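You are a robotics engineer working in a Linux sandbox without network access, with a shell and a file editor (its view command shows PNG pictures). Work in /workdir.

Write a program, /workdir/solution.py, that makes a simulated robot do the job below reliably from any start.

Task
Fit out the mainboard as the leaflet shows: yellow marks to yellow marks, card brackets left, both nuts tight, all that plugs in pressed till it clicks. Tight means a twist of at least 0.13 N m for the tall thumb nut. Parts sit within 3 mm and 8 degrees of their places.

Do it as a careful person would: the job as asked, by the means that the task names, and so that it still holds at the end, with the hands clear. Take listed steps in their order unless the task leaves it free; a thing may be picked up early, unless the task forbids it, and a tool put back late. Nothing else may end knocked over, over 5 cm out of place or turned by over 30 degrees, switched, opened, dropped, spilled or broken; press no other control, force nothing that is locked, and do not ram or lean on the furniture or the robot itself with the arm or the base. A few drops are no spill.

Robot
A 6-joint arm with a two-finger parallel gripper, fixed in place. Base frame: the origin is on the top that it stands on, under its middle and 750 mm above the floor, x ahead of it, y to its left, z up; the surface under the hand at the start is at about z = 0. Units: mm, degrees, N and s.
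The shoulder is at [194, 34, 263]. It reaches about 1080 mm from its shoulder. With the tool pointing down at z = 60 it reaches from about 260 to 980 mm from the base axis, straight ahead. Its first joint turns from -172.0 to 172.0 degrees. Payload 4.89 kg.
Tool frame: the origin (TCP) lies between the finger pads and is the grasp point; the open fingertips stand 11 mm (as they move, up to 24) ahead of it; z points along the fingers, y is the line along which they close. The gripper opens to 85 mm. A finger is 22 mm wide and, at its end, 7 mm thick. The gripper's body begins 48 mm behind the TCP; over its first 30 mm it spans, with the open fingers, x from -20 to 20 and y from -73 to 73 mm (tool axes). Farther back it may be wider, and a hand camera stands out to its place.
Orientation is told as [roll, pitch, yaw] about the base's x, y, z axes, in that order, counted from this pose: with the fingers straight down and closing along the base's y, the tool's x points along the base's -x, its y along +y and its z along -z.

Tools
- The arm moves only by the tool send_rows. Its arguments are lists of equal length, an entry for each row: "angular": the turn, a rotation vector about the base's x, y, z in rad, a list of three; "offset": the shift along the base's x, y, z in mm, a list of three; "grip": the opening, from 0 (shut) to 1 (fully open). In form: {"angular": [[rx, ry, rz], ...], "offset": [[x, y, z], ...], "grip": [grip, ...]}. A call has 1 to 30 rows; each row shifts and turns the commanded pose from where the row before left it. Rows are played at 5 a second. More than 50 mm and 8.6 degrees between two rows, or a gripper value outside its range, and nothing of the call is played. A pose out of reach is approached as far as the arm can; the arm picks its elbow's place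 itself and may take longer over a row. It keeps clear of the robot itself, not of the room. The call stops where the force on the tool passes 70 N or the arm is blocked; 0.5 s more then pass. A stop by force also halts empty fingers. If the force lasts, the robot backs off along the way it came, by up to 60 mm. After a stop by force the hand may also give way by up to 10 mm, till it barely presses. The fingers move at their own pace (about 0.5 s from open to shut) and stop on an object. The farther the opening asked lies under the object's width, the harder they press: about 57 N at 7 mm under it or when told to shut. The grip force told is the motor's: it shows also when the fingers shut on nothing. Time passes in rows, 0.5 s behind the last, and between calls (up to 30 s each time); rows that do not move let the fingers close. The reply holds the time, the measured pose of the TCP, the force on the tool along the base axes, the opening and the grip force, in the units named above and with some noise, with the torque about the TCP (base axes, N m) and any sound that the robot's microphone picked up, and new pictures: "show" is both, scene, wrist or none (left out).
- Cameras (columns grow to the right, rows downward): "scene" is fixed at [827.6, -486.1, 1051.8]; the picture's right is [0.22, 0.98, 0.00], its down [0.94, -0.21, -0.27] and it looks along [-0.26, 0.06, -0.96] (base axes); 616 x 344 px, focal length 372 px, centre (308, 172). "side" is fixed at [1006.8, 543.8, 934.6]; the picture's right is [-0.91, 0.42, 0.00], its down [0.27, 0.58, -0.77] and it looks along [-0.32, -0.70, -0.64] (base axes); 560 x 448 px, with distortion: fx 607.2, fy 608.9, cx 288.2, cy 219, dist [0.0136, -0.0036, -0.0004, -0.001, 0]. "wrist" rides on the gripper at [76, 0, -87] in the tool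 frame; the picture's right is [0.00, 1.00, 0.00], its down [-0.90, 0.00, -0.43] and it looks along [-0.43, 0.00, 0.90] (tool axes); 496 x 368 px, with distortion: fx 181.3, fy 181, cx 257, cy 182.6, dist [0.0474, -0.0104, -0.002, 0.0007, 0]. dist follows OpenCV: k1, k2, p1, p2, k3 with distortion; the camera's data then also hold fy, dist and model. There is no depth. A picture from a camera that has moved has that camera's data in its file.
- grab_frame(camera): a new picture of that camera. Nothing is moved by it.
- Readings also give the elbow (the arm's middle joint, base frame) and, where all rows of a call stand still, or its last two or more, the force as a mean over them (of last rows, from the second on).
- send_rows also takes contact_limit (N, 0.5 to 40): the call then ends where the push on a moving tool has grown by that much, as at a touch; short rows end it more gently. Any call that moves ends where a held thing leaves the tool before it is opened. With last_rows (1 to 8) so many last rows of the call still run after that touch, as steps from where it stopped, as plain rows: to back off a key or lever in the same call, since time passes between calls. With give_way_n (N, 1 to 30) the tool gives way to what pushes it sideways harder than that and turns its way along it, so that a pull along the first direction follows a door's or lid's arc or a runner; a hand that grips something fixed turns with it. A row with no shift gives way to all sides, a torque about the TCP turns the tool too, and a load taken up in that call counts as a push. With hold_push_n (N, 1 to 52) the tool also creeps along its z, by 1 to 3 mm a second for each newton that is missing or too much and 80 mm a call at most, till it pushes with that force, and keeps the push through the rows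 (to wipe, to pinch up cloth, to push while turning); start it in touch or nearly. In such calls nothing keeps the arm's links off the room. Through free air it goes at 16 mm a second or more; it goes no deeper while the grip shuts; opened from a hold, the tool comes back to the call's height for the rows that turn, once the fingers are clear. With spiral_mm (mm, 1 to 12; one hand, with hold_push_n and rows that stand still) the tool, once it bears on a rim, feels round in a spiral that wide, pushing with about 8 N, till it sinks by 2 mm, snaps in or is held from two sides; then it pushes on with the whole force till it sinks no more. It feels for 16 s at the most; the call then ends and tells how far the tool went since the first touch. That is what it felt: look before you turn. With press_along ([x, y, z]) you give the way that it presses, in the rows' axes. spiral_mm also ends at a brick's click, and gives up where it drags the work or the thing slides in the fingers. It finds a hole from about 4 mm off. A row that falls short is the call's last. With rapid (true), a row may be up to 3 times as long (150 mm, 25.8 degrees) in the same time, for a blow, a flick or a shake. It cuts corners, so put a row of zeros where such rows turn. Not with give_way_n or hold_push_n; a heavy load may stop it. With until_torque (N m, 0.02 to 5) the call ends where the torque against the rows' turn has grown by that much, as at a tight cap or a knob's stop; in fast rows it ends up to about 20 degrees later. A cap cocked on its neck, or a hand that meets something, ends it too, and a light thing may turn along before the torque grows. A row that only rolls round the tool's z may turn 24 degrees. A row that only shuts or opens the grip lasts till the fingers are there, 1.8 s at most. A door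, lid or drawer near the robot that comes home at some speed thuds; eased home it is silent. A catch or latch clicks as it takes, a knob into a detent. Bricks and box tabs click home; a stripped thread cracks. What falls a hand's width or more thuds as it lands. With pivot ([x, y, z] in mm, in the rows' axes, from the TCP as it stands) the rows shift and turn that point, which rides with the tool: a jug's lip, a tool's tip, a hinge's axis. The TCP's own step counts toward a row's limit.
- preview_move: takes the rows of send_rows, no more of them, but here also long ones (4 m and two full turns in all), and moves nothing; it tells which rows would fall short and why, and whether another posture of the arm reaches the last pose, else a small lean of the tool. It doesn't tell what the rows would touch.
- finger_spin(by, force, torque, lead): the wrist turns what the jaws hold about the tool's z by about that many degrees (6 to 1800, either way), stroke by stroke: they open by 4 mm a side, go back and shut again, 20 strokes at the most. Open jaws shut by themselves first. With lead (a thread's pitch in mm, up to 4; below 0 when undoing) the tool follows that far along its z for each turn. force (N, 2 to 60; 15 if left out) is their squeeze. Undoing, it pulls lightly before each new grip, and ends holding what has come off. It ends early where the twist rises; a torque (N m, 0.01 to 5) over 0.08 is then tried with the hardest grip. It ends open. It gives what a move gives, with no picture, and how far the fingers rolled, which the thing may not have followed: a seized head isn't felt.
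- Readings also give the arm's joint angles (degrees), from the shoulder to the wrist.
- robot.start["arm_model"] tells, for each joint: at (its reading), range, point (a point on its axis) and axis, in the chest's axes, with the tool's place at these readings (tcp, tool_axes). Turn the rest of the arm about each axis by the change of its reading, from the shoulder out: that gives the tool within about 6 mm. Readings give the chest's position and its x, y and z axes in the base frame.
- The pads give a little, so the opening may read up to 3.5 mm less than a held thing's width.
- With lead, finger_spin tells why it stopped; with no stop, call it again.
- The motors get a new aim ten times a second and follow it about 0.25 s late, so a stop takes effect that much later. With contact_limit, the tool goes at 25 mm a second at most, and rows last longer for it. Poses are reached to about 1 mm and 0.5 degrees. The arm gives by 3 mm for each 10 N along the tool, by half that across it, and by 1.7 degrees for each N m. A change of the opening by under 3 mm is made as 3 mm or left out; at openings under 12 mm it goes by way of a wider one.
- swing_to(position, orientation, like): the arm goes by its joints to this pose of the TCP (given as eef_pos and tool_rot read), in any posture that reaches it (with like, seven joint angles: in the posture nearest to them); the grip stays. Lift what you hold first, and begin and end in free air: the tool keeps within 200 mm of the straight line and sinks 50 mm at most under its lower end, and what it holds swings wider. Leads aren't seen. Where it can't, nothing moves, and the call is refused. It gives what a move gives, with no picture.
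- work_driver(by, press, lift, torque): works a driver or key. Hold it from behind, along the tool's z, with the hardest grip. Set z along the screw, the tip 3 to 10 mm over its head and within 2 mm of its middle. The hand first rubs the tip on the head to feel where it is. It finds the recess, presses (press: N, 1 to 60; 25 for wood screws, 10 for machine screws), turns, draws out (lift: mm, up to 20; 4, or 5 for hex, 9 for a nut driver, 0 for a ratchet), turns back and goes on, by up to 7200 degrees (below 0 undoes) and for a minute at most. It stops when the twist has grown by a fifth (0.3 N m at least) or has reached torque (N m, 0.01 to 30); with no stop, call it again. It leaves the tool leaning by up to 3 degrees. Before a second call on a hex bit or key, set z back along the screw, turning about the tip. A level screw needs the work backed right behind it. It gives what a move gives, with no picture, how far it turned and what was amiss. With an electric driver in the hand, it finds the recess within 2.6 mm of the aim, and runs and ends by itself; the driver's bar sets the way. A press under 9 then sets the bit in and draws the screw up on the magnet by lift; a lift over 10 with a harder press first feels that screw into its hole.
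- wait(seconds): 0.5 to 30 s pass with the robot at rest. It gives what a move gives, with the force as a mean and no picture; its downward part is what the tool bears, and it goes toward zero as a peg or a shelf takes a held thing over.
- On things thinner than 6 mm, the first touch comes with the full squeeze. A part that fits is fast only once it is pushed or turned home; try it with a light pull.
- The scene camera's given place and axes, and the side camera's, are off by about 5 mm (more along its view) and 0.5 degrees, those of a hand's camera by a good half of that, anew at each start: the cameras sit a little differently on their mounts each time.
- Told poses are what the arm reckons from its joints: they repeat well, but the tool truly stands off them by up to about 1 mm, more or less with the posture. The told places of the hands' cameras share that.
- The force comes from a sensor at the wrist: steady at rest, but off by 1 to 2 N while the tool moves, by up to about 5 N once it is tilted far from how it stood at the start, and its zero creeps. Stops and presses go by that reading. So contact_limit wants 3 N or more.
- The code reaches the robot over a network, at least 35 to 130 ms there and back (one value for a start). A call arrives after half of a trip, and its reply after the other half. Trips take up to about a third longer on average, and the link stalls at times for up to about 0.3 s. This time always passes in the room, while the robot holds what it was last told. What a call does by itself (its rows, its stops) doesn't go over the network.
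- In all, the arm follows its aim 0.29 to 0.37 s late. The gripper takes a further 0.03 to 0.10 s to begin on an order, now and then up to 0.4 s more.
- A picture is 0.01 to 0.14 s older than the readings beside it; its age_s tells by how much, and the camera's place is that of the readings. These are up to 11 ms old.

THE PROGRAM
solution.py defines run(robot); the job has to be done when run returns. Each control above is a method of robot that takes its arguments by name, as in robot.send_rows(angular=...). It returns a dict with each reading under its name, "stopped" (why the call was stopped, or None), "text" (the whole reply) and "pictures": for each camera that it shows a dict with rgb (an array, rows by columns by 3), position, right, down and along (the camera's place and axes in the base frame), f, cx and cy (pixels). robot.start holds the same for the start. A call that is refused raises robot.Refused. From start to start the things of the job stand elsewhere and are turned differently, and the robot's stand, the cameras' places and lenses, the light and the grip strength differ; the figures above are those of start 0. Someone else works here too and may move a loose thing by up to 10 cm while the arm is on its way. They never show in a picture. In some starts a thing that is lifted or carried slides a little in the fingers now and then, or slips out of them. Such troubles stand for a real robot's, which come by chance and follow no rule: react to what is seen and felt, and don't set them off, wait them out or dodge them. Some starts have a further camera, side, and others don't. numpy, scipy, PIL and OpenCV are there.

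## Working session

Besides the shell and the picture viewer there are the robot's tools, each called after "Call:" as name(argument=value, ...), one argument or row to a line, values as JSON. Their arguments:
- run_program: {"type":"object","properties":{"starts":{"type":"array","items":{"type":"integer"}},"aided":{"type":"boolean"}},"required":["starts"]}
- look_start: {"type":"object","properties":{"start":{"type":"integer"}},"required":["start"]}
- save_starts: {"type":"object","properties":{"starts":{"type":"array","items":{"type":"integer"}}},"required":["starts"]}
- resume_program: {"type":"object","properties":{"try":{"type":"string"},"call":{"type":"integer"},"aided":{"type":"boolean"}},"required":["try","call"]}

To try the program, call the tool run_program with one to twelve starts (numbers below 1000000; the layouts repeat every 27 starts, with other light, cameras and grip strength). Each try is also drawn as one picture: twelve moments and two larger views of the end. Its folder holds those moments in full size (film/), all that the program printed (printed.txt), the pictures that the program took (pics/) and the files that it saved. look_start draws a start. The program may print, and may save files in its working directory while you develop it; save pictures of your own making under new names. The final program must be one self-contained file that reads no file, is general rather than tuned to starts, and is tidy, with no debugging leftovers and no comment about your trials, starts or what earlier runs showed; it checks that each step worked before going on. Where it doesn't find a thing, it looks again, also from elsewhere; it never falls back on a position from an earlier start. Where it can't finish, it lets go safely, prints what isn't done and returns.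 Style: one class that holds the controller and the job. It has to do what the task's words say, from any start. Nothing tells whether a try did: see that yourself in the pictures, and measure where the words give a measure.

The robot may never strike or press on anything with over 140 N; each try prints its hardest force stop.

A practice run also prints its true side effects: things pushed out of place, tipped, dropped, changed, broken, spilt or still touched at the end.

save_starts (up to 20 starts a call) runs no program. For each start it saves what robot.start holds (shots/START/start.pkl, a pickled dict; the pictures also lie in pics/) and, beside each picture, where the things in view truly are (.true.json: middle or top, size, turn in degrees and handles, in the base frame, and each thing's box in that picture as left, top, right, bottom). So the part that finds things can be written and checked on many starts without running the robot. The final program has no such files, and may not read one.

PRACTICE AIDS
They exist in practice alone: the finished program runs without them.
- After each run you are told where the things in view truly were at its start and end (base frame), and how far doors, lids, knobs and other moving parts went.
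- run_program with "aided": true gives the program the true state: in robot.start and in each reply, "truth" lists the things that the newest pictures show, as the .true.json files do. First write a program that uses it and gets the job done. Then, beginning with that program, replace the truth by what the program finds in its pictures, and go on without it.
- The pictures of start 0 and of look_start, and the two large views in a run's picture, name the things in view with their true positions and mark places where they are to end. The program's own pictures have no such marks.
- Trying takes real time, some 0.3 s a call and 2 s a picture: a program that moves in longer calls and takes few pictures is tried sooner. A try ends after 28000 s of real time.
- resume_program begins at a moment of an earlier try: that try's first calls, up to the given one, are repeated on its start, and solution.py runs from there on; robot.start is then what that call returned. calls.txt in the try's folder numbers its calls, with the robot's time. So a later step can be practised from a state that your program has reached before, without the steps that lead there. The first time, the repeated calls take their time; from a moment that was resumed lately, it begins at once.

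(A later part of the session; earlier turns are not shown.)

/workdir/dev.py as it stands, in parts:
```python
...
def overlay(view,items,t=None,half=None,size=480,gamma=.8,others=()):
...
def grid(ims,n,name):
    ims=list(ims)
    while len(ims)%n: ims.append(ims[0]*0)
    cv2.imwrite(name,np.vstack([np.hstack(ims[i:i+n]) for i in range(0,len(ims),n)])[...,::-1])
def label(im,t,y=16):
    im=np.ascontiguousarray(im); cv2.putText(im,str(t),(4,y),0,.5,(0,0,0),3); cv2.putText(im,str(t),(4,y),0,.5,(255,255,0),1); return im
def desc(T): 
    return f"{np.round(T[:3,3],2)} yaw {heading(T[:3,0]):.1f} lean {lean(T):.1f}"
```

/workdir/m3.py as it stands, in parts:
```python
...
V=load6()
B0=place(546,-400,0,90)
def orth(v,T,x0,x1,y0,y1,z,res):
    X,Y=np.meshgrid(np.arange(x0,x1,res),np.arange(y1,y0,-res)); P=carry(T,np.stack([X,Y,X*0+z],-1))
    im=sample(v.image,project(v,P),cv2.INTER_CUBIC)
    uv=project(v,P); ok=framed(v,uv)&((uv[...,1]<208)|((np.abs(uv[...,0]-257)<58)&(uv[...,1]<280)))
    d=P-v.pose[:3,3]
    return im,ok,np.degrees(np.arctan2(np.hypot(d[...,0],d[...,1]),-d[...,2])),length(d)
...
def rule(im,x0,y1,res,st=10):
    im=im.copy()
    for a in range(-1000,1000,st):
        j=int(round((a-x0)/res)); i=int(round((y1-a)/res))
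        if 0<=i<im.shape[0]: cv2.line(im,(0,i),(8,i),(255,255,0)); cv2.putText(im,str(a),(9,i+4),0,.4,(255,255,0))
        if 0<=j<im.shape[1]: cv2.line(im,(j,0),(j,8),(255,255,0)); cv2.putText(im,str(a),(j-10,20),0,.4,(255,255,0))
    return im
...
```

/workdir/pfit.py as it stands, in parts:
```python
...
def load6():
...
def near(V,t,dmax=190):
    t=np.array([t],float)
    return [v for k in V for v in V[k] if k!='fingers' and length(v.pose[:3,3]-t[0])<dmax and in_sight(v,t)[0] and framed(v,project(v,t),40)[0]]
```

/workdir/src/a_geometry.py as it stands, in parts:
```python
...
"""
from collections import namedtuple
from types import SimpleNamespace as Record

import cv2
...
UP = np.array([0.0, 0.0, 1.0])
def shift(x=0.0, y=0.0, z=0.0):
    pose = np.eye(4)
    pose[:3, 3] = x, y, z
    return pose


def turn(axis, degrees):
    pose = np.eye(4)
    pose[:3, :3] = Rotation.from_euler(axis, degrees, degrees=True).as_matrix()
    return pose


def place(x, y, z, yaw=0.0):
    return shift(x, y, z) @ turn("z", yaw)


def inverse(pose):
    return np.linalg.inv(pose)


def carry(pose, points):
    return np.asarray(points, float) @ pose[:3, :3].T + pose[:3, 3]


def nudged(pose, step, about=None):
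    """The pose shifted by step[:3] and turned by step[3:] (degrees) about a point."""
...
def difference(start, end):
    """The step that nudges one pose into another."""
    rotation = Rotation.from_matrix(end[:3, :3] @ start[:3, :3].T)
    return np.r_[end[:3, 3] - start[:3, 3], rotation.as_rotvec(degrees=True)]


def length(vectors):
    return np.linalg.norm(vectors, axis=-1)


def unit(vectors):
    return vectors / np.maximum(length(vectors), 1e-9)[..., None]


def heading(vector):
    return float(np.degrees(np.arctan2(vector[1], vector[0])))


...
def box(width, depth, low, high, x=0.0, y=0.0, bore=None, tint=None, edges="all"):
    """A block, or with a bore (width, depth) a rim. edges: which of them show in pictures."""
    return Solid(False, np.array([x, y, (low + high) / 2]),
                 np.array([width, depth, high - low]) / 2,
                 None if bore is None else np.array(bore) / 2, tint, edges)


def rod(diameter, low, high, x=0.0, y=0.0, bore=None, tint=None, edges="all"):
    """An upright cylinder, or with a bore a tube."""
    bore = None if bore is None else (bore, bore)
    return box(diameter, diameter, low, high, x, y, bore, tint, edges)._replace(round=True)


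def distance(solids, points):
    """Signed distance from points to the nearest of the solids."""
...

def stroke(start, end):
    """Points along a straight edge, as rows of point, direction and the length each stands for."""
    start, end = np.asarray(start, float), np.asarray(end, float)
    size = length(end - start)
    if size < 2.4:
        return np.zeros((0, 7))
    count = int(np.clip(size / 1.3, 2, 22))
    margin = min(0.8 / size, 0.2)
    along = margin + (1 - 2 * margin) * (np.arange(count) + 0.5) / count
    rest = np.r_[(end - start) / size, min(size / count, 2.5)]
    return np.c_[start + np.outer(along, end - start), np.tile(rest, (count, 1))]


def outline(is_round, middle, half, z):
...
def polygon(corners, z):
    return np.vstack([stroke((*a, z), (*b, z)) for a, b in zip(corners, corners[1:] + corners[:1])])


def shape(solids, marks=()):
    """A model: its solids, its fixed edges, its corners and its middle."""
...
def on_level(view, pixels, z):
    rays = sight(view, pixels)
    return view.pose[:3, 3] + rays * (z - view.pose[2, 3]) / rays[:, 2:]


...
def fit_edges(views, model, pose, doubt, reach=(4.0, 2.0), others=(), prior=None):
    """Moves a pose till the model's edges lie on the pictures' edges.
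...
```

View /workdir/v/a.png

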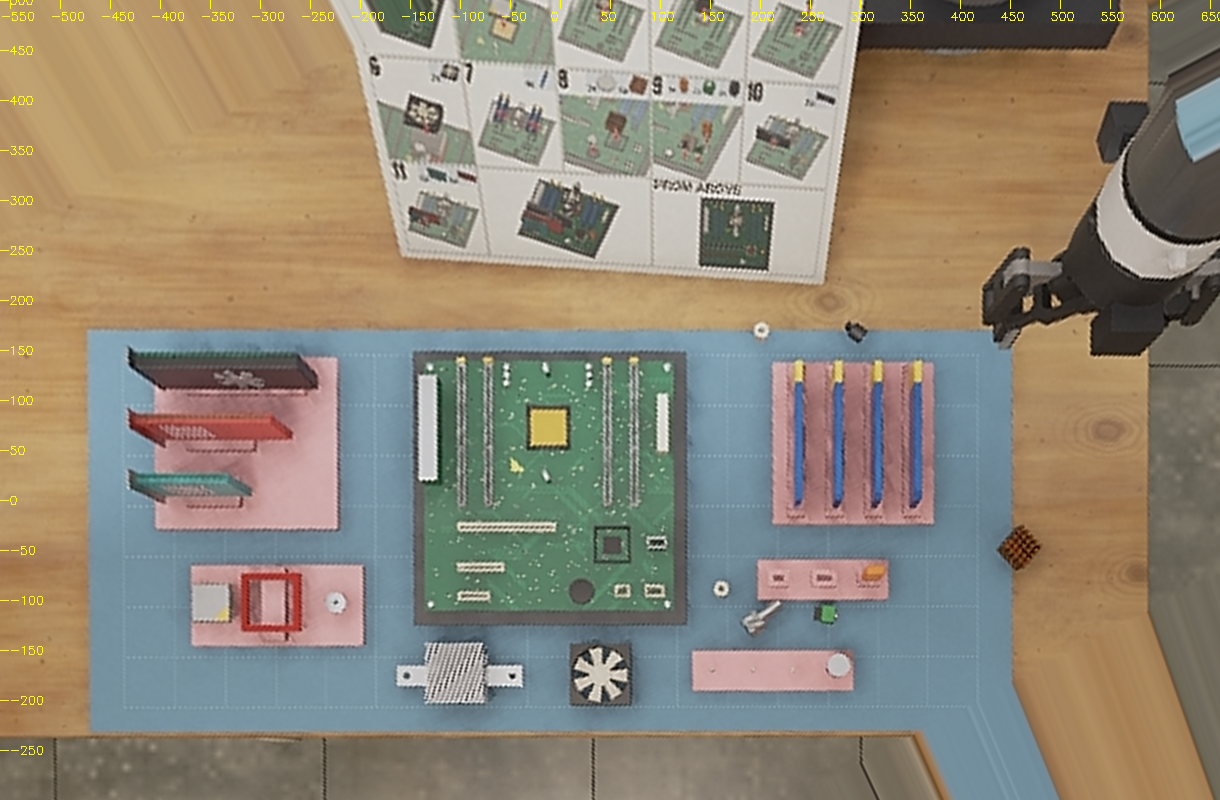

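```bash
cd /workdir && cat > t1.py <<'E'
from dev import *
import json
def truth(s):
    T={}
    for c in('scene','side','wrist'):
        try: th=json.load(open(f'shots/{s}/pics/000_{c}.true.json'))['things']
        except Exception: continue
        for t in th: T[(t['name'],tuple(t['centre']))]=t
    return list(T.values())
def bench(s):
    th=truth(s); g=[t for t in th if t['name']=='processor'][0]; b=[t for t in th if t['name']=='boot stick'][0]
    d=np.array(b['centre'][:2])-g['centre'][:2]; yaw=heading(d)-heading([315+329,25])
    R=place(0,0,0,yaw); return shift(*(np.r_[b['centre'][:2],6]-carry(R,[315,-90,0])))@R
if __name__=='__main__':
  for s in range(27):
    B=bench(s); Bi=inverse(B); o=f"{s:2d} {B[0,3]:.0f},{B[1,3]:.0f},{heading(B[:3,0]):.1f} |"
    for t in truth(s):
        if t['name'] in('spacer','beeper','power switch','heat sink','mainboard'):
            p=carry(Bi,t['centre']); o+=f" {t['name'][:2]}({p[0]:.0f},{p[1]:.0f},{p[2]:.0f},t{t['tilt']}"+(f",y{t['yaw']:.0f})" if t['name'][0] in 'hm' else ')')
    print(o)
E
python t1.py; python -c "
import pickle;o=pickle.load(open('shots/0/start.pkl','rb'));print({k:v for k,v in o['pictures']['wrist'].items() if k!='rgb'})"
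```

```text
 0 497,-401,89.6 | ma(-1,0,22,t0,y90) he(-78,-204,16,t0,y-161) sp(162,-86,7,t0) sp(177,-225,7,t0) be(415,65,8,t91) po(428,-14,7,t90)
 1 546,-400,90.0 | ma(37,1,22,t0,y-92) he(-90,-185,16,t0,y180) sp(104,-167,7,t0) sp(144,-221,7,t0) be(408,-138,7,t91) po(478,-29,5,t180)
 2 546,-400,90.0 | ma(0,-0,22,t0,y90) he(-90,-185,16,t0,y-180) sp(203,-209,7,t0) sp(171,-128,7,t0) be(356,-171,8,t91) po(348,-233,7,t90)
 3 596,-400,90.0 | ma(-29,10,22,t0,y-91) he(-90,-185,16,t0,y-180) sp(192,73,7,t0) sp(118,-204,7,t0) be(426,-182,7,t91) po(347,-171,7,t90)
 4 596,-350,90.0 | ma(0,-0,22,t0,y90) he(-90,-185,16,t0,y180) sp(140,-229,7,t0) sp(171,-43,7,t0) be(424,-131,7,t91) po(474,57,2,t90)
 5 546,-400,90.0 | ma(0,-0,22,t0,y90) he(-90,-185,16,t0,y-180) sp(203,-194,15,t0) sp(163,-93,7,t0) be(328,-235,7,t91) po(432,-157,7,t90)
 6 546,-400,90.0 | ma(0,-0,22,t0,y90) he(-90,-185,16,t0,y-180) sp(209,154,7,t0) sp(169,-100,7,t0) be(302,156,7,t91) po(272,-125,7,t90)
 7 596,-350,90.0 | ma(0,-0,22,t0,y90) he(-90,-185,16,t0,y-180) sp(188,-147,7,t0) sp(198,91,7,t0) be(223,-137,7,t91) po(466,-7,2,t96)
 8 546,-400,90.0 | ma(0,-0,22,t0,y90) he(-90,-185,16,t0,y-180) sp(181,-6,7,t0) sp(181,93,7,t0) be(239,-225,7,t91) po(440,60,7,t90)
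 9 546,-400,90.0 | ma(0,-0,22,t0,y90) he(-90,-185,16,t0,y-180) sp(163,-153,7,t0) sp(206,-152,7,t0) be(335,-181,7,t91) po(435,-147,7,t90)
10 546,-400,90.0 | ma(0,-0,22,t0,y90) he(-73,-202,16,t0,y2) sp(103,-210,7,t0) sp(190,-196,15,t0) be(289,-122,9,t57) po(406,93,7,t90)
11 596,-350,90.0 | ma(38,21,22,t0,y87) he(-90,-185,16,t0,y-180) sp(208,-143,7,t0) sp(106,-153,7,t0) be(370,-62,7,t91) po(499,-15,1,t90)
12 496,-450,90.0 | ma(39,10,22,t0,y-92) he(-90,-185,16,t0,y-180) sp(157,-197,15,t0) sp(6,-237,7,t0) be(345,-155,7,t91) po(388,-135,7,t90)
13 546,-400,90.0 | ma(0,-0,22,t0,y90) he(-90,-185,16,t0,y180) sp(177,-42,7,t0) sp(195,-1,7,t0) be(364,-89,8,t91) po(469,-98,4,t72)
14 496,-350,90.0 | ma(0,-0,22,t0,y90) he(-90,-185,16,t0,y-180) sp(165,91,7,t0) sp(-2,-227,7,t0) be(424,73,7,t91) po(475,-114,1,t90)
15 596,-355,89.6 | ma(0,0,22,t0,y90) he(-89,-186,16,t0,y180) sp(185,130,7,t0) sp(41,-235,7,t0) be(373,-95,7,t91) po(377,-209,7,t90)
16 596,-400,90.0 | ma(0,-0,22,t0,y90) he(-90,-185,16,t0,y180) sp(192,-236,7,t0) sp(107,-234,7,t0) be(454,26,7,t91) po(247,-222,7,t90)
17 496,-450,90.0 | ma(0,-0,22,t0,y90) he(-67,-211,16,t0,y-171) sp(184,-216,6,t90) sp(181,-20,7,t0) be(435,-51,7,t91) po(458,-156,7,t90)
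18 596,-400,90.0 | ma(0,-0,22,t0,y90) he(-90,-185,16,t0,y180) sp(158,-62,7,t0) sp(133,-155,7,t0) be(431,-185,7,t91) po(313,-133,7,t90)
19 546,-400,90.0 | ma(0,-0,22,t0,y90) he(-90,-185,16,t0,y180) sp(173,-38,7,t0) sp(157,-212,7,t0) be(362,-80,7,t91) po(393,-218,7,t90)
20 546,-400,90.0 | ma(0,-0,22,t0,y90) he(-90,-185,16,t0,y-180) sp(159,86,7,t0) sp(187,127,7,t0) be(336,-61,10,t50) po(452,-38,7,t90)
21 596,-350,90.0 | ma(0,-0,22,t0,y90) he(-90,-185,16,t0,y-180) sp(166,-67,7,t0) sp(200,-180,15,t0) be(265,-137,7,t91) po(304,-224,7,t90)
22 546,-350,90.0 | ma(0,-0,22,t0,y90) he(-90,-185,16,t0,y-180) sp(194,52,7,t0) sp(205,-147,7,t0) be(443,-69,8,t91) po(380,-186,7,t90)
23 546,-400,90.0 | ma(0,-0,22,t0,y90) he(-90,-185,16,t0,y-180) sp(187,-33,7,t0) sp(184,-218,6,t90) be(267,148,7,t91) po(337,-204,7,t90)
24 596,-350,90.0 | ma(0,-0,22,t0,y90) he(-90,-185,16,t0,y-180) sp(175,27,7,t0) sp(206,-212,7,t0) be(372,-186,8,t91) po(437,102,7,t90)
25 546,-400,90.0 | ma(0,-0,22,t0,y90) he(-90,-185,16,t0,y-180) sp(170,-34,7,t0) sp(166,-172,15,t0) be(478,21,5,t180) po(218,-58,8,t90)
26 596,-350,90.0 | ma(0,-0,22,t0,y90) he(-90,-185,16,t0,y-180) sp(113,-210,7,t0) sp(111,-169,7,t0) be(283,-43,7,t91) po(336,-180,7,t90)
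{'position': array([ 238.5, -451. ,  437.5]), 'right': array([-9.e-04,  1.e+00, -5.e-04]), 'down': array([0.9027, 0.001 , 0.4302]), 'along': array([ 4.302e-01, -1.000e-04, -9.027e-01]), 'f': 181.3, 'cx': 257.0, 'cy': 182.6, 'fy': 181.0, 'dist': array([ 0.0474, -0.0104, -0.002 ,  0.0007,  0.    ]), 'model': 'radial', 'age_s': 0.038}
```

```bash
cd /workdir && cat > m8.py <<'E'
from m4 import *
B0[:]=place(546.44,-400.05,0,90)
ims=[]
for k,t,z,h in(('sink',(-90,-185),38,66),('fan',(50,-185),26,40)):
    vs=sorted(V[k],key=lambda v:length(v.pose[:2,3]-carry(B0,[*t,0])[:2]))
    for v in vs[:1]+vs[-1:]:
        im,ok,l,d=orth(v,B0,t[0]-h,t[0]+h,t[1]-h,t[1]+h,z,h/300); ims.append(rule(np.clip(im,0,255).astype(np.uint8)[:600,:600],-h,h,h/300))
for v in V['low'][2:4]: ims.append(overlay(v,[(shape([box(1,1,0,1)]),B0@place(-90,-185,20))],half=70,size=600))
grid(ims,3,'v/a.png')
E
python m8.py && echo ok
```

```text
ok
```

View /workdir/v/a.png

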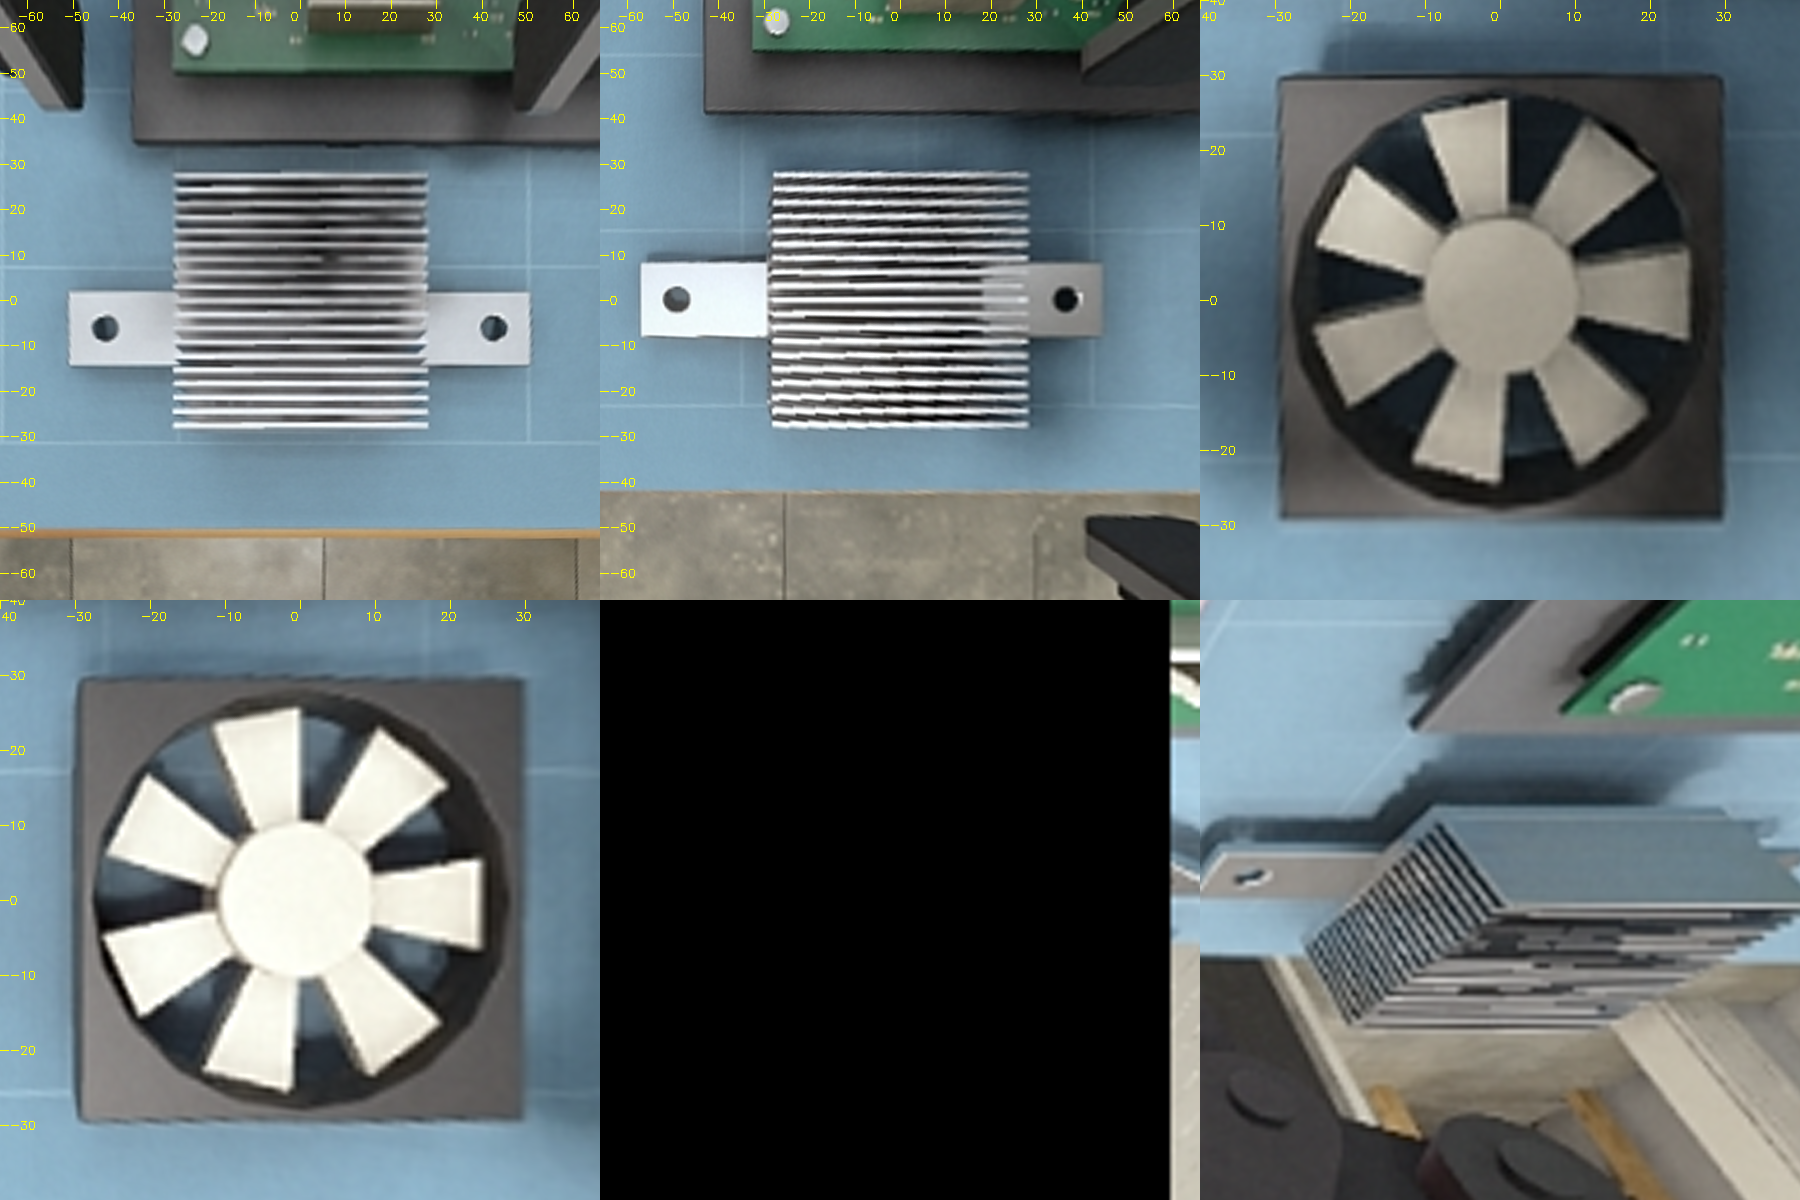

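```bash
cd /workdir && cat > src/b_models.py <<'E'


# ---------------------------------------------------------------- the things
# The mat's origin lies on its top, under the middle of the board's usual place, and its axes are
# the leaflet's: x to the right, y up the page. The board has the same axes, with its origin on
# its green card. A part's origin is the middle of its underside; it is mounted without a turn.

MAT_THICKNESS = 6.0
CARD_LEVEL = 16.7
HOLDER_LEVEL = 8.0
PAIR = (1, -1)

MAT = shape([box(920, 400, -MAT_THICKNESS, 0, y=-40, tint="mat", edges="top")])
LEAFLET = shape([box(424, 3, 0, 300, tint="white")])
LEAFLET_LEAN = 25.0

SOCKET_Y = 56.0
STUD_YS = (4.0, 108.0)
STICK_XS = (-58.0, 58.0, -84.0, 84.0)
BOARD = shape(
    [box(269.5, 269.5, -CARD_LEVEL, -7.7, edges="top"),
     box(243.8, 243.8, -1.6, 0, tint="green", edges="top"),
     box(43.5, 43.5, 0, 2.2, y=SOCKET_Y),
     box(34.2, 34.2, 2.2, 2.9, y=SOCKET_Y, tint="yellow", edges="top"),
     box(36.2, 36.2, 0, 4, 62, -58, bore=(32.6, 32.6)),
     rod(24.8, 0, 4.3, 32, -104, bore=20.9),
     rod(21, 0, 2, 32, -104, edges="none"),
     box(18.2, 10.9, 0, 10.5, 106, -58),
     box(14.3, 11.3, 0, 6.4, 72, -104),
     box(19.3, 11.3, 0, 6.4, 104, -104),
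     box(17.4, 99.4, 0, 21.3, -112.8, 50, tint="white"),
     box(9.8, 54.8, 0, 13, 111.9, 57.4, tint="white")]
    + [box(size - 0.1, 7.8, 0, 7.2, size / 2 - 88.1, y, tint="white")
       for size, y in ((95.5, -42), (45.5, -81), (31.5, -109))]
    + [box(7.7, 139.2, 0, 6, x, 48) for x in STICK_XS]
    + [box(7.5, 3.7, 0, 8.7, x, 119.5, tint="yellow") for x in STICK_XS]
    + [rod(4.9, 0, 26, y=y) for y in STUD_YS]
    + [rod(5.4, 0, 7.1, 40 * side, y, edges="top") for side in PAIR for y in (98, 106, 114)],
    [polygon([(-36.8, 14.2), (-23, 14.2), (-36.8, 28)], 0.1), outline(False, (62, -58), (9, 9), 0.1)]
    + [outline(True, (116 * i, 116 * j), (2.95,), 1.3) for i in PAIR for j in PAIR])


def holder(x, y, width, depth, *fittings):
    slab = box(width, depth, 0, HOLDER_LEVEL, x, y, tint="pink")
    return shape([slab] + [fitting._replace(tint="pink") for fitting in fittings])


HOLDERS = [
    holder(-300, 50, 180, 180, box(117, 22, 8, 16, -297, 105), box(67, 20, 8, 16, -322.3, 47),
           box(53, 20, 8, 16, -329.5, -9)),
    holder(-270, -115, 170, 80, box(23, 72, 8, 18, -270, -115), box(24, 24, 8, 18, -329, -115),
           rod(12, 8, 18, -208, -115)),
    holder(300, 45, 160, 160, *(box(18, 148, 8, 15.5, 243 + 38 * k, 45) for k in range(4))),
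    holder(270, -90, 130, 40, *(box(size, 16.5, 8, 15, x, -90)
                                for size, x in ((20, 225), (25, 270), (24, 315)))),
    holder(220, -180, 160, 40, *(rod(3.5, 8, 16, 160 + 40 * k, -180) for k in range(4)))]


def card(blade, left, right, thickness, middle, bracket, tint):
    return shape([box(blade, 1.6, 0, 8, edges="none"),
                  box(right - left, thickness, 8, 62.8, (left + right) / 2, middle, tint=tint),
                  box(right - left, 1.6, 62.8, 64.3, (left + right) / 2),
                  box(1, 18, 8, 75.7, left - 0.7, bracket)])


def blade_marks():
    corners = np.array([(10.5, 3.4, 0), (25.2, 5.8, 0), (25.2, -5.8, 0), (10.5, -3.4, 0)])
    return [polygon([tuple(p[:2]) for p in carry(turn("z", k * 360 / 7), corners)], 19)
            for k in range(7)]


def kind(name, model, ways, pinches, reach, seats, mouth, homes=(), clicks=True, flips=False):
    """What there is to know of a part.

    ways: in how many turns it fits (0: in any). pinches: where the fingers may take it, as the
    turn of their closing line off its y axis, the width there and the middle (x, y). reach: how
    high above its underside the fingertips stay. seats: its places on the board. mouth: how far
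    above such a place it would stand on the rim. homes: where on the mat it is kept.
    """
    return Record(name=name, model=model, ways=ways, pinches=pinches, reach=reach, mouth=mouth,
                  seats=[shift(*seat) for seat in seats], homes=[place(*home) for home in homes],
                  clicks=clicks, flips=flips)


PROCESSOR = kind(
    "processor",
    shape([box(37.5, 37.5, 0, 1.6), box(35.3, 35.3, 1.6, 4.2),
           box(6, 6, 4.2, 4.25, -13.6, -13.6, tint="yellow", edges="none")],
          [stroke((-17.4, -2.6, 4.3), (-2.6, -17.4, 4.3))]),
    ways=1, pinches=[(90, 37.5, 0, 0), (0, 37.5, 0, 0)], reach=-0.2,
    seats=[(0, SOCKET_Y, 2.9)], mouth=2.2, homes=[(-329, -115, 18, 90)], clicks=False)
SPACER = kind(
    "spacer", shape([rod(14, 0, 13, bore=5.7, tint="white")]),
    ways=0, pinches=[(0, 14, 0, 0)], reach=3,
    seats=[(0, y, 0) for y in STUD_YS], mouth=27, clicks=False, flips=True)
FRAME = kind(
    "socket frame", shape([box(56.4, 56.4, 0, 6.5, bore=(44.4, 44.4), tint="red")]),
    ways=4, pinches=[(90, 56.4, 0, 0), (0, 56.4, 0, 0)], reach=1,
    seats=[(0, SOCKET_Y, 0)], mouth=5.1, homes=[(-270, -115, 18, 0)], clicks=False, flips=True)
SINK = kind(
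    "heat sink",
    shape([box(56, 56, 9.6, 32), box(20, 124, 6, 8.8), box(34, 34, 0, 6, edges="none")],
          [outline(True, (0, 52 * side), (3.5,), 8.9) for side in PAIR]),
    ways=2, pinches=[(90, 56, 0, 0)], reach=15,
    seats=[(0, SOCKET_Y, 7.1)], mouth=14, homes=[(-90, -185, 0, 90)], clicks=False)
NUT = kind(
    "thumb nut", shape([rod(13, 0, 25.4), rod(21.8, 25.4, 41)]),
    ways=0, pinches=[(0, 21.8, 0, 0)], reach=26,
    seats=[(0, y, 16) for y in STUD_YS], mouth=11, clicks=False)
FAN = kind(
    "fan",
    shape([box(60, 60, 5.8, 20, tint="dark"), rod(21, 20, 20.05, tint="white", edges="none")]
          + [box(2, 44, 0, 5.8, 29.2 * side) for side in PAIR],
          [outline(True, (0, 0), (27.8,), 20.1)] + blade_marks()),
    ways=2, pinches=[(90, 60, 0, 0)], reach=6,
    seats=[(0, SOCKET_Y, 33.3)], mouth=5.8, homes=[(50, -185, 0, 0)])
STICK = kind(
    "memory stick",
    shape([box(1.4, 133, 0, 7, edges="none"), box(6.8, 113, 7, 35.5, y=-10, tint="blue"),
           box(6.8, 20, 7, 35.5, y=56.5, tint="yellow")]),
    ways=1, pinches=[(90, 6.8, 0, 0)], reach=22,
    seats=[(x, 48, 1) for x in STICK_XS], mouth=5.5,
    homes=[(243 + 38 * k, 45, 8, 0) for k in range(4)])
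CELL = kind(
    "coin cell",
    shape([rod(20, 0, 3.2)]),
    ways=0, pinches=[(0, 20, 0, 0)], reach=1.2,
    seats=[(32, -104, 2)], mouth=2.3, homes=[(-208, -115, 18, 0)])
COOLER = kind(
    "chipset cooler",
    shape([box(30, 30, 0, 16, tint="copper")],
          [outline(False, (6.49 * i, 6.49 * j), (2.08, 2.08), 16.1)
           for i in range(-2, 3) for j in range(-2, 3)]),
    ways=4, pinches=[(90, 30, 0, 0), (0, 30, 0, 0)], reach=6,
    seats=[(62, -58, 0)], mouth=4)
BOOT_STICK = kind(
    "boot stick", shape([box(12, 4.5, 0, 12), box(18, 9, 12, 44, tint="orange")]),
    ways=2, pinches=[(0, 9, 0, 0), (90, 18, 0, 0)], reach=24,
    seats=[(106, -58, 1)], mouth=9.5, homes=[(315, -90, 8, 0)])
SWITCH = kind(
    "power switch",
    shape([box(13, 4.8, 0, 7, tint="dark"), box(16, 14, 7, 20, tint="green"), rod(9, 20, 21.6)]),
    ways=2, pinches=[(0, 14, 0, 0), (90, 16, 0, 0)], reach=9,
    seats=[(104, -104, 0.5)], mouth=6)
BEEPER = kind(
    "beeper", shape([box(8, 4.8, 0, 7.3, tint="dark"), rod(15, 7.3, 20.7, tint="dark")]),
    ways=2, pinches=[(0, 15, 0, 0)], reach=9,
    seats=[(72, -104, 0.5)], mouth=6)
GRAPHICS_CARD = kind(
    "graphics card", card(89, -77.7, 72.8, 13, -5.8, -5.8, "dark"),
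    ways=1, pinches=[(0, 13, 0, -5.8)], reach=40,
    seats=[(-40.4, -42, 1)], mouth=6.3, homes=[(-297.2, 106.9, 8, 0)])
SOUND_CARD = kind(
    "sound card", card(39, -52.5, 71.8, 8.7, -0.5, -3.5, "red"),
    ways=1, pinches=[(0, 8.7, 0, -0.5)], reach=40,
    seats=[(-65.4, -81, 1)], mouth=6.3, homes=[(-322.3, 49.9, 8, 0)])
NETWORK_CARD = kind(
    "network card", card(25, -45.5, 38.8, 8.7, -0.5, -3.5, "teal"),
    ways=1, pinches=[(0, 8.7, 0, -0.5)], reach=40,
    seats=[(-72.4, -109, 1)], mouth=6.3, homes=[(-329.5, -5.3, 8, 0)])
LEAFLET_ORDER = [PROCESSOR, SPACER, FRAME, SINK, NUT, FAN, STICK, CELL, COOLER, BOOT_STICK, SWITCH,
                 BEEPER, GRAPHICS_CARD, SOUND_CARD, NETWORK_CARD]


# ---------------------------------------------------------------- the robot

FULL_OPENING = 85.0
CAMERA_SPOT = np.array([76.0, 0.0, -86.0])
UPPER_ARM, FOREARM, ARM_OFFSET, WRIST_LINK, HAND_LENGTH = 425.0, 392.0, 134.0, 100.0, 242.0


def aimed(yaw, tilt=0.0):
    """The tool pointing down, its camera looking toward yaw, the fingers swung that way by tilt."""
    return turn("z", yaw) @ turn("y", 180 - tilt)


def fingertip(opening):
    """How far the fingertips stand ahead of the TCP."""
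    return np.sqrt(57.0 ** 2 - (opening / 2 - 6.5) ** 2) - 32.8


@lru_cache
def hand(opening):
    """The gripper's shape in the tool's axes, with points on its skin."""
    tip, half = fingertip(opening), opening / 2
    solids = [box(39, 2 * max(half + 30, 62), -100, tip - 54), rod(76, -200, -100),
              box(24, 36, -125, -82, -44)]
    for side in PAIR:
        solids += [box(22, 7, tip - 38, tip, y=side * (half + 3.5)),
                   box(15, 6, tip - 40, tip - 7, y=side * (half + 10)),
                   box(30, 30, tip - 54, tip - 38, y=side * (half + 15))]
    model = shape(solids)
    camera = box(34, 50, -122, -80, 83)
    model.skin = np.vstack([skin(solid, 3.5) for solid in solids[3::3]]
                           + [skin(solid, 7) for solid in solids[4::3]]
                           + [skin(solid, 16) for solid in solids[:3] + solids[5::3] + [camera]])
    return model


def posture(base, tool):
    """The first and last joints' angles, how far the arm is stretched and points along it."""
    forward = tool[:3, 2]
    wrist = tool[:3, 3] - HAND_LENGTH * forward - base
    swing = heading(wrist) - np.degrees(np.arcsin(min(ARM_OFFSET / length(wrist[:2]), 1)))
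    outward, sideways = turn("z", swing)[:3, :2].T
    link = unit(np.cross(forward, sideways))
    inner = wrist - WRIST_LINK * link
    end = inner - ARM_OFFSET * sideways
    span = length(end)
    bend = np.clip((UPPER_ARM ** 2 + span ** 2 - FOREARM ** 2) / (2 * UPPER_ARM * span), -1, 1)
    rise = np.arctan2(end[2], end @ outward) + np.arccos(bend)
    elbow = UPPER_ARM * (np.cos(rise) * outward + np.sin(rise) * UP)
    joints = [wrist + 70 * forward, wrist, inner, end, elbow]
    spine = np.vstack([np.linspace(a, b, int(length(b - a) / 40) + 2)
                       for a, b in zip(joints, joints[1:])])
    roll = np.degrees(np.arctan2(link @ tool[:3, 1], -link @ tool[:3, 0]))
    return Record(swing=swing, roll=roll, spine=spine + base,
                  feasible=260 < span < UPPER_ARM + FOREARM - 25 and abs(roll) < 168
                  and length(wrist[:2]) > 230)
E
python - <<'E'
s=open('/workdir/src/a_geometry.py').read()
s=s.replace("from collections import namedtuple\n","from collections import namedtuple\nfrom functools import lru_cache\n")
s=s.replace('''def stroke(start, end):''','''def skin(solid, spacing):
    """Points all over a solid's faces."""
    axes = [np.linspace(-1, 1, max(int(2 * half / spacing + 1.5), 2)) for half in solid.half]
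    grid = np.stack(np.meshgrid(*axes), -1).reshape(-1, 3)
    grid = grid[np.abs(grid).max(1) > 0.999]
    if solid.round:
        grid[:, :2] = unit(grid[:, :2]) * np.abs(grid[:, :2]).max(1, keepdims=True)
    points = grid * solid.half + solid.middle
    return points[distance([solid], points) < 0.05]


def stroke(start, end):''')
open('/workdir/src/a_geometry.py','w').write(s)
E
cat > t2.py <<'E'
from pfit import *
V=load6()
o=pickle.load(open('shots/0/start.pkl','rb'))
T=shift(*o['eef_pos'])@aimed(0); p=posture(np.array([60,0,263.]),T); print(p.swing,p.roll,p.spine[-1],len(hand(20).skin))
M=place(546.44,-400.05,6,90); B=M@shift(z=CARD_LEVEL)
t=time.time(); E=[]
for v in V['board']+V['boardhi']+V['tboard']:
    f=fit_edges([v],BOARD,nudged(B,np.array([1,-1,0,0,0,.3])),[3,3,1,.5,.5,1],reach=(3,1.5))
    c=on_level(v,[[257,130]],22.7)[0]; c=np.clip(carry(inverse(B),c),-110,110)
    e=carry(f.pose,c)-carry(B,c); E.append(e); print(e.round(2),round(f.score,2),int(f.seen),difference(B,f.pose)[3:].round(2))
print(np.std(E,0),np.mean(E,0),(time.time()-t)/25)
ims=[]
for k in LEAFLET_ORDER:
    for h in k.homes[:1]:
        P=M@h; vs=near(V,carry(P,k.model.middle),200); vs.sort(key=lambda v:length(v.pose[:3,3]-P[:3,3]))
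        f=fit_edges(vs,k.model,P,[3,3,1,3,3,3],reach=(5,3,1.5)); print(k.name,len(vs),round(f.score,2),desc(inverse(M)@f.pose))
        ims.append(label(overlay(vs[0],[(k.model,f.pose)],size=400),k.name))
grid(ims,5,'v/a.png')
E
python t2.py
```

```text
-75.57471542094166 -75.57471542094166 [ 64.99133855 -19.40442618 687.5274488 ] 876
[0.05 0.16 0.08] 0.78 2433 [-0.    0.01 -0.07]
[ 0.14 -0.09 -0.03] 0.73 3135 [-0.06 -0.01 -0.03]
[-0.16 -0.09  0.04] 0.73 2749 [-0.11  0.04 -0.04]
[-0.17  0.05  0.08] 0.73 2261 [ 0.1  -0.07 -0.04]
[0.15 0.06 0.04] 0.77 2491 [-0.01  0.01 -0.01]
[ 0.11 -0.11 -0.09] 0.78 2598 [-0.08 -0.03 -0.04]
[-0.17 -0.16  0.22] 0.74 2583 [ 0.06 -0.    0.01]
[-0.08  0.06 -0.18] 0.75 2587 [ 0.05 -0.04  0.02]
[ 0.    0.02 -0.04] 0.77 2412 [ 0.05 -0.08 -0.04]
[-0.03 -0.11  0.04] 0.73 2990 [-0.01 -0.01  0.  ]
[-0.1  -0.14  0.07] 0.73 3043 [-0.04 -0.03  0.01]
[-0.1  -0.01  0.1 ] 0.74 2179 [ 0.06  0.04 -0.05]
[0.04 0.11 0.11] 0.77 2410 [-0.07  0.01 -0.03]
[-0.   -0.02 -0.08] 0.78 2301 [-0.1  -0.04 -0.02]
[-0.08 -0.08  0.21] 0.76 2883 [ 0.01  0.01 -0.05]
[-0.18  0.02  0.13] 0.73 2866 [-0.09 -0.05 -0.01]
[-0.05 -0.08 -0.09] 0.73 3140 [-0.11 -0.02 -0.03]
[ 0.05 -0.03 -0.21] 0.73 2924 [-0.02  0.04  0.02]
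[ 0.06  0.05 -0.17] 0.72 3230 [-0.04  0.07 -0.01]
[-0.06 -0.05 -0.25] 0.71 3176 [ 0.02 -0.11 -0.03]
[-0.45  0.28  0.25] 0.75 2990 [-0.06  0.01  0.02]
[ 0.12 -0.07  0.05] 0.74 2918 [-0.01  0.14 -0.  ]
[-0.18 -0.03  0.26] 0.76 3217 [-0.01  0.08 -0.02]
[-0.03  0.4   0.  ] 0.74 3633 [ 0.02 -0.06  0.02]
[0.27 0.16 0.29] 0.75 3220 [-0.02  0.   -0.04]
[0.14299907 0.12966939 0.14634018] [-0.03357413  0.01316446  0.03416999] 0.04597403526306152
processor 5 0.71 [-328.93 -115.07   17.82] yaw 90.0 lean 0.5
socket frame 10 0.72 [-269.96 -115.14   17.85] yaw 0.0 lean 0.1
heat sink 10 0.66 [ -89.95 -184.93   -0.33] yaw 90.0 lean 0.1
fan 10 0.67 [  50.02 -184.88   -0.52] yaw 0.1 lean 0.5
memory stick 7 0.77 [243.06  45.11   7.9 ] yaw -0.0 lean 0.3
coin cell 11 0.7 [-207.84 -115.01   17.6 ] yaw -0.0 lean 2.3
boot stick 9 0.51 [314.88 -89.57   7.02] yaw 1.2 lean 0.4
graphics card 6 0.66 [-297.21  107.01    7.48] yaw 0.1 lean 1.0
sound card 6 0.72 [-322.17   49.79    8.21] yaw 0.2 lean 2.5
network card 6 0.67 [-328.62   -5.25    8.43] yaw 0.5 lean 2.5
```

```bash
cd /workdir && cat > t3.py <<'E'
from t1 import *
for s in range(27):
    o=pickle.load(open(f'shots/{s}/start.pkl','rb')); B=bench(s); b=np.array(o['arm_model']['point'][0])
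    print(s,b,B[:2,3].round(),[round(float(length((B@k.homes[0])[:2,3]-b[:2]))) for k in(PROCESSOR,FRAME,CELL,SINK,NETWORK_CARD)])
E
python t3.py; grep -n "cpu\|cell" runs/005_start6/solution.py 2>/dev/null | head; ls runs/005_start6; grep -i -n "short\|reach" runs/005_start6/printed.txt runs/005_start6/calls.txt | head
```

```text
0 [60.  0.  0.] [ 497. -401.] [915, 869, 822, 793, 853]
1 [60.  0.  0.] [ 546. -400.] [945, 900, 855, 831, 880]
2 [60.  0.  0.] [ 546. -400.] [945, 900, 855, 831, 880]
3 [60.  0.  0.] [ 596. -400.] [977, 934, 891, 872, 908]
4 [60.  0.  0.] [ 596. -350.] [941, 899, 857, 845, 869]
5 [60.  0.  0.] [ 546. -400.] [945, 900, 855, 831, 880]
6 [60.  0.  0.] [ 546. -400.] [945, 900, 855, 831, 880]
7 [60.  0.  0.] [ 596. -350.] [941, 899, 857, 845, 869]
8 [60.  0.  0.] [ 546. -400.] [945, 900, 855, 831, 880]
9 [60.  0.  0.] [ 546. -400.] [945, 900, 855, 831, 880]
10 [60.  0.  0.] [ 546. -400.] [945, 900, 855, 831, 880]
11 [60.  0.  0.] [ 596. -350.] [941, 899, 857, 845, 869]
12 [60.  0.  0.] [ 496. -450.] [954, 907, 858, 823, 896]
13 [60.  0.  0.] [ 546. -400.] [945, 900, 855, 831, 880]
14 [60.  0.  0.] [ 496. -350.] [874, 829, 784, 761, 810]
15 [60.  0.  0.] [ 596. -355.] [944, 902, 860, 848, 872]
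16 [60.  0.  0.] [ 596. -400.] [977, 934, 891, 872, 908]
17 [60.  0.  0.] [ 496. -450.] [954, 907, 858, 823, 896]
18 [60.  0.  0.] [ 596. -400.] [977, 934, 891, 872, 908]
19 [60.  0.  0.] [ 546. -400.] [945, 900, 855, 831, 880]
20 [60.  0.  0.] [ 546. -400.] [945, 900, 855, 831, 880]
21 [60.  0.  0.] [ 596. -350.] [941, 899, 857, 845, 869]
22 [60.  0.  0.] [ 546. -350.] [907, 863, 820, 802, 839]
23 [60.  0.  0.] [ 546. -400.] [945, 900, 855, 831, 880]
24 [60.  0.  0.] [ 596. -350.] [941, 899, 857, 845, 869]
25 [60.  0.  0.] [ 546. -400.] [945, 900, 855, 831, 880]
26 [60.  0.  0.] [ 596. -350.] [941, 899, 857, 845, 869]
12:        for name,t,z,zs in (('sink',[731,-490,20],60,70),('cpu',[661,-690,25],52 if yaw!=-180 else 115,125),('cell',[661,-607,25],52 if yaw!=-180 else 115,125),
calls.txt
film
film.png
log.pkl
pics
printed.txt
solution.py
```

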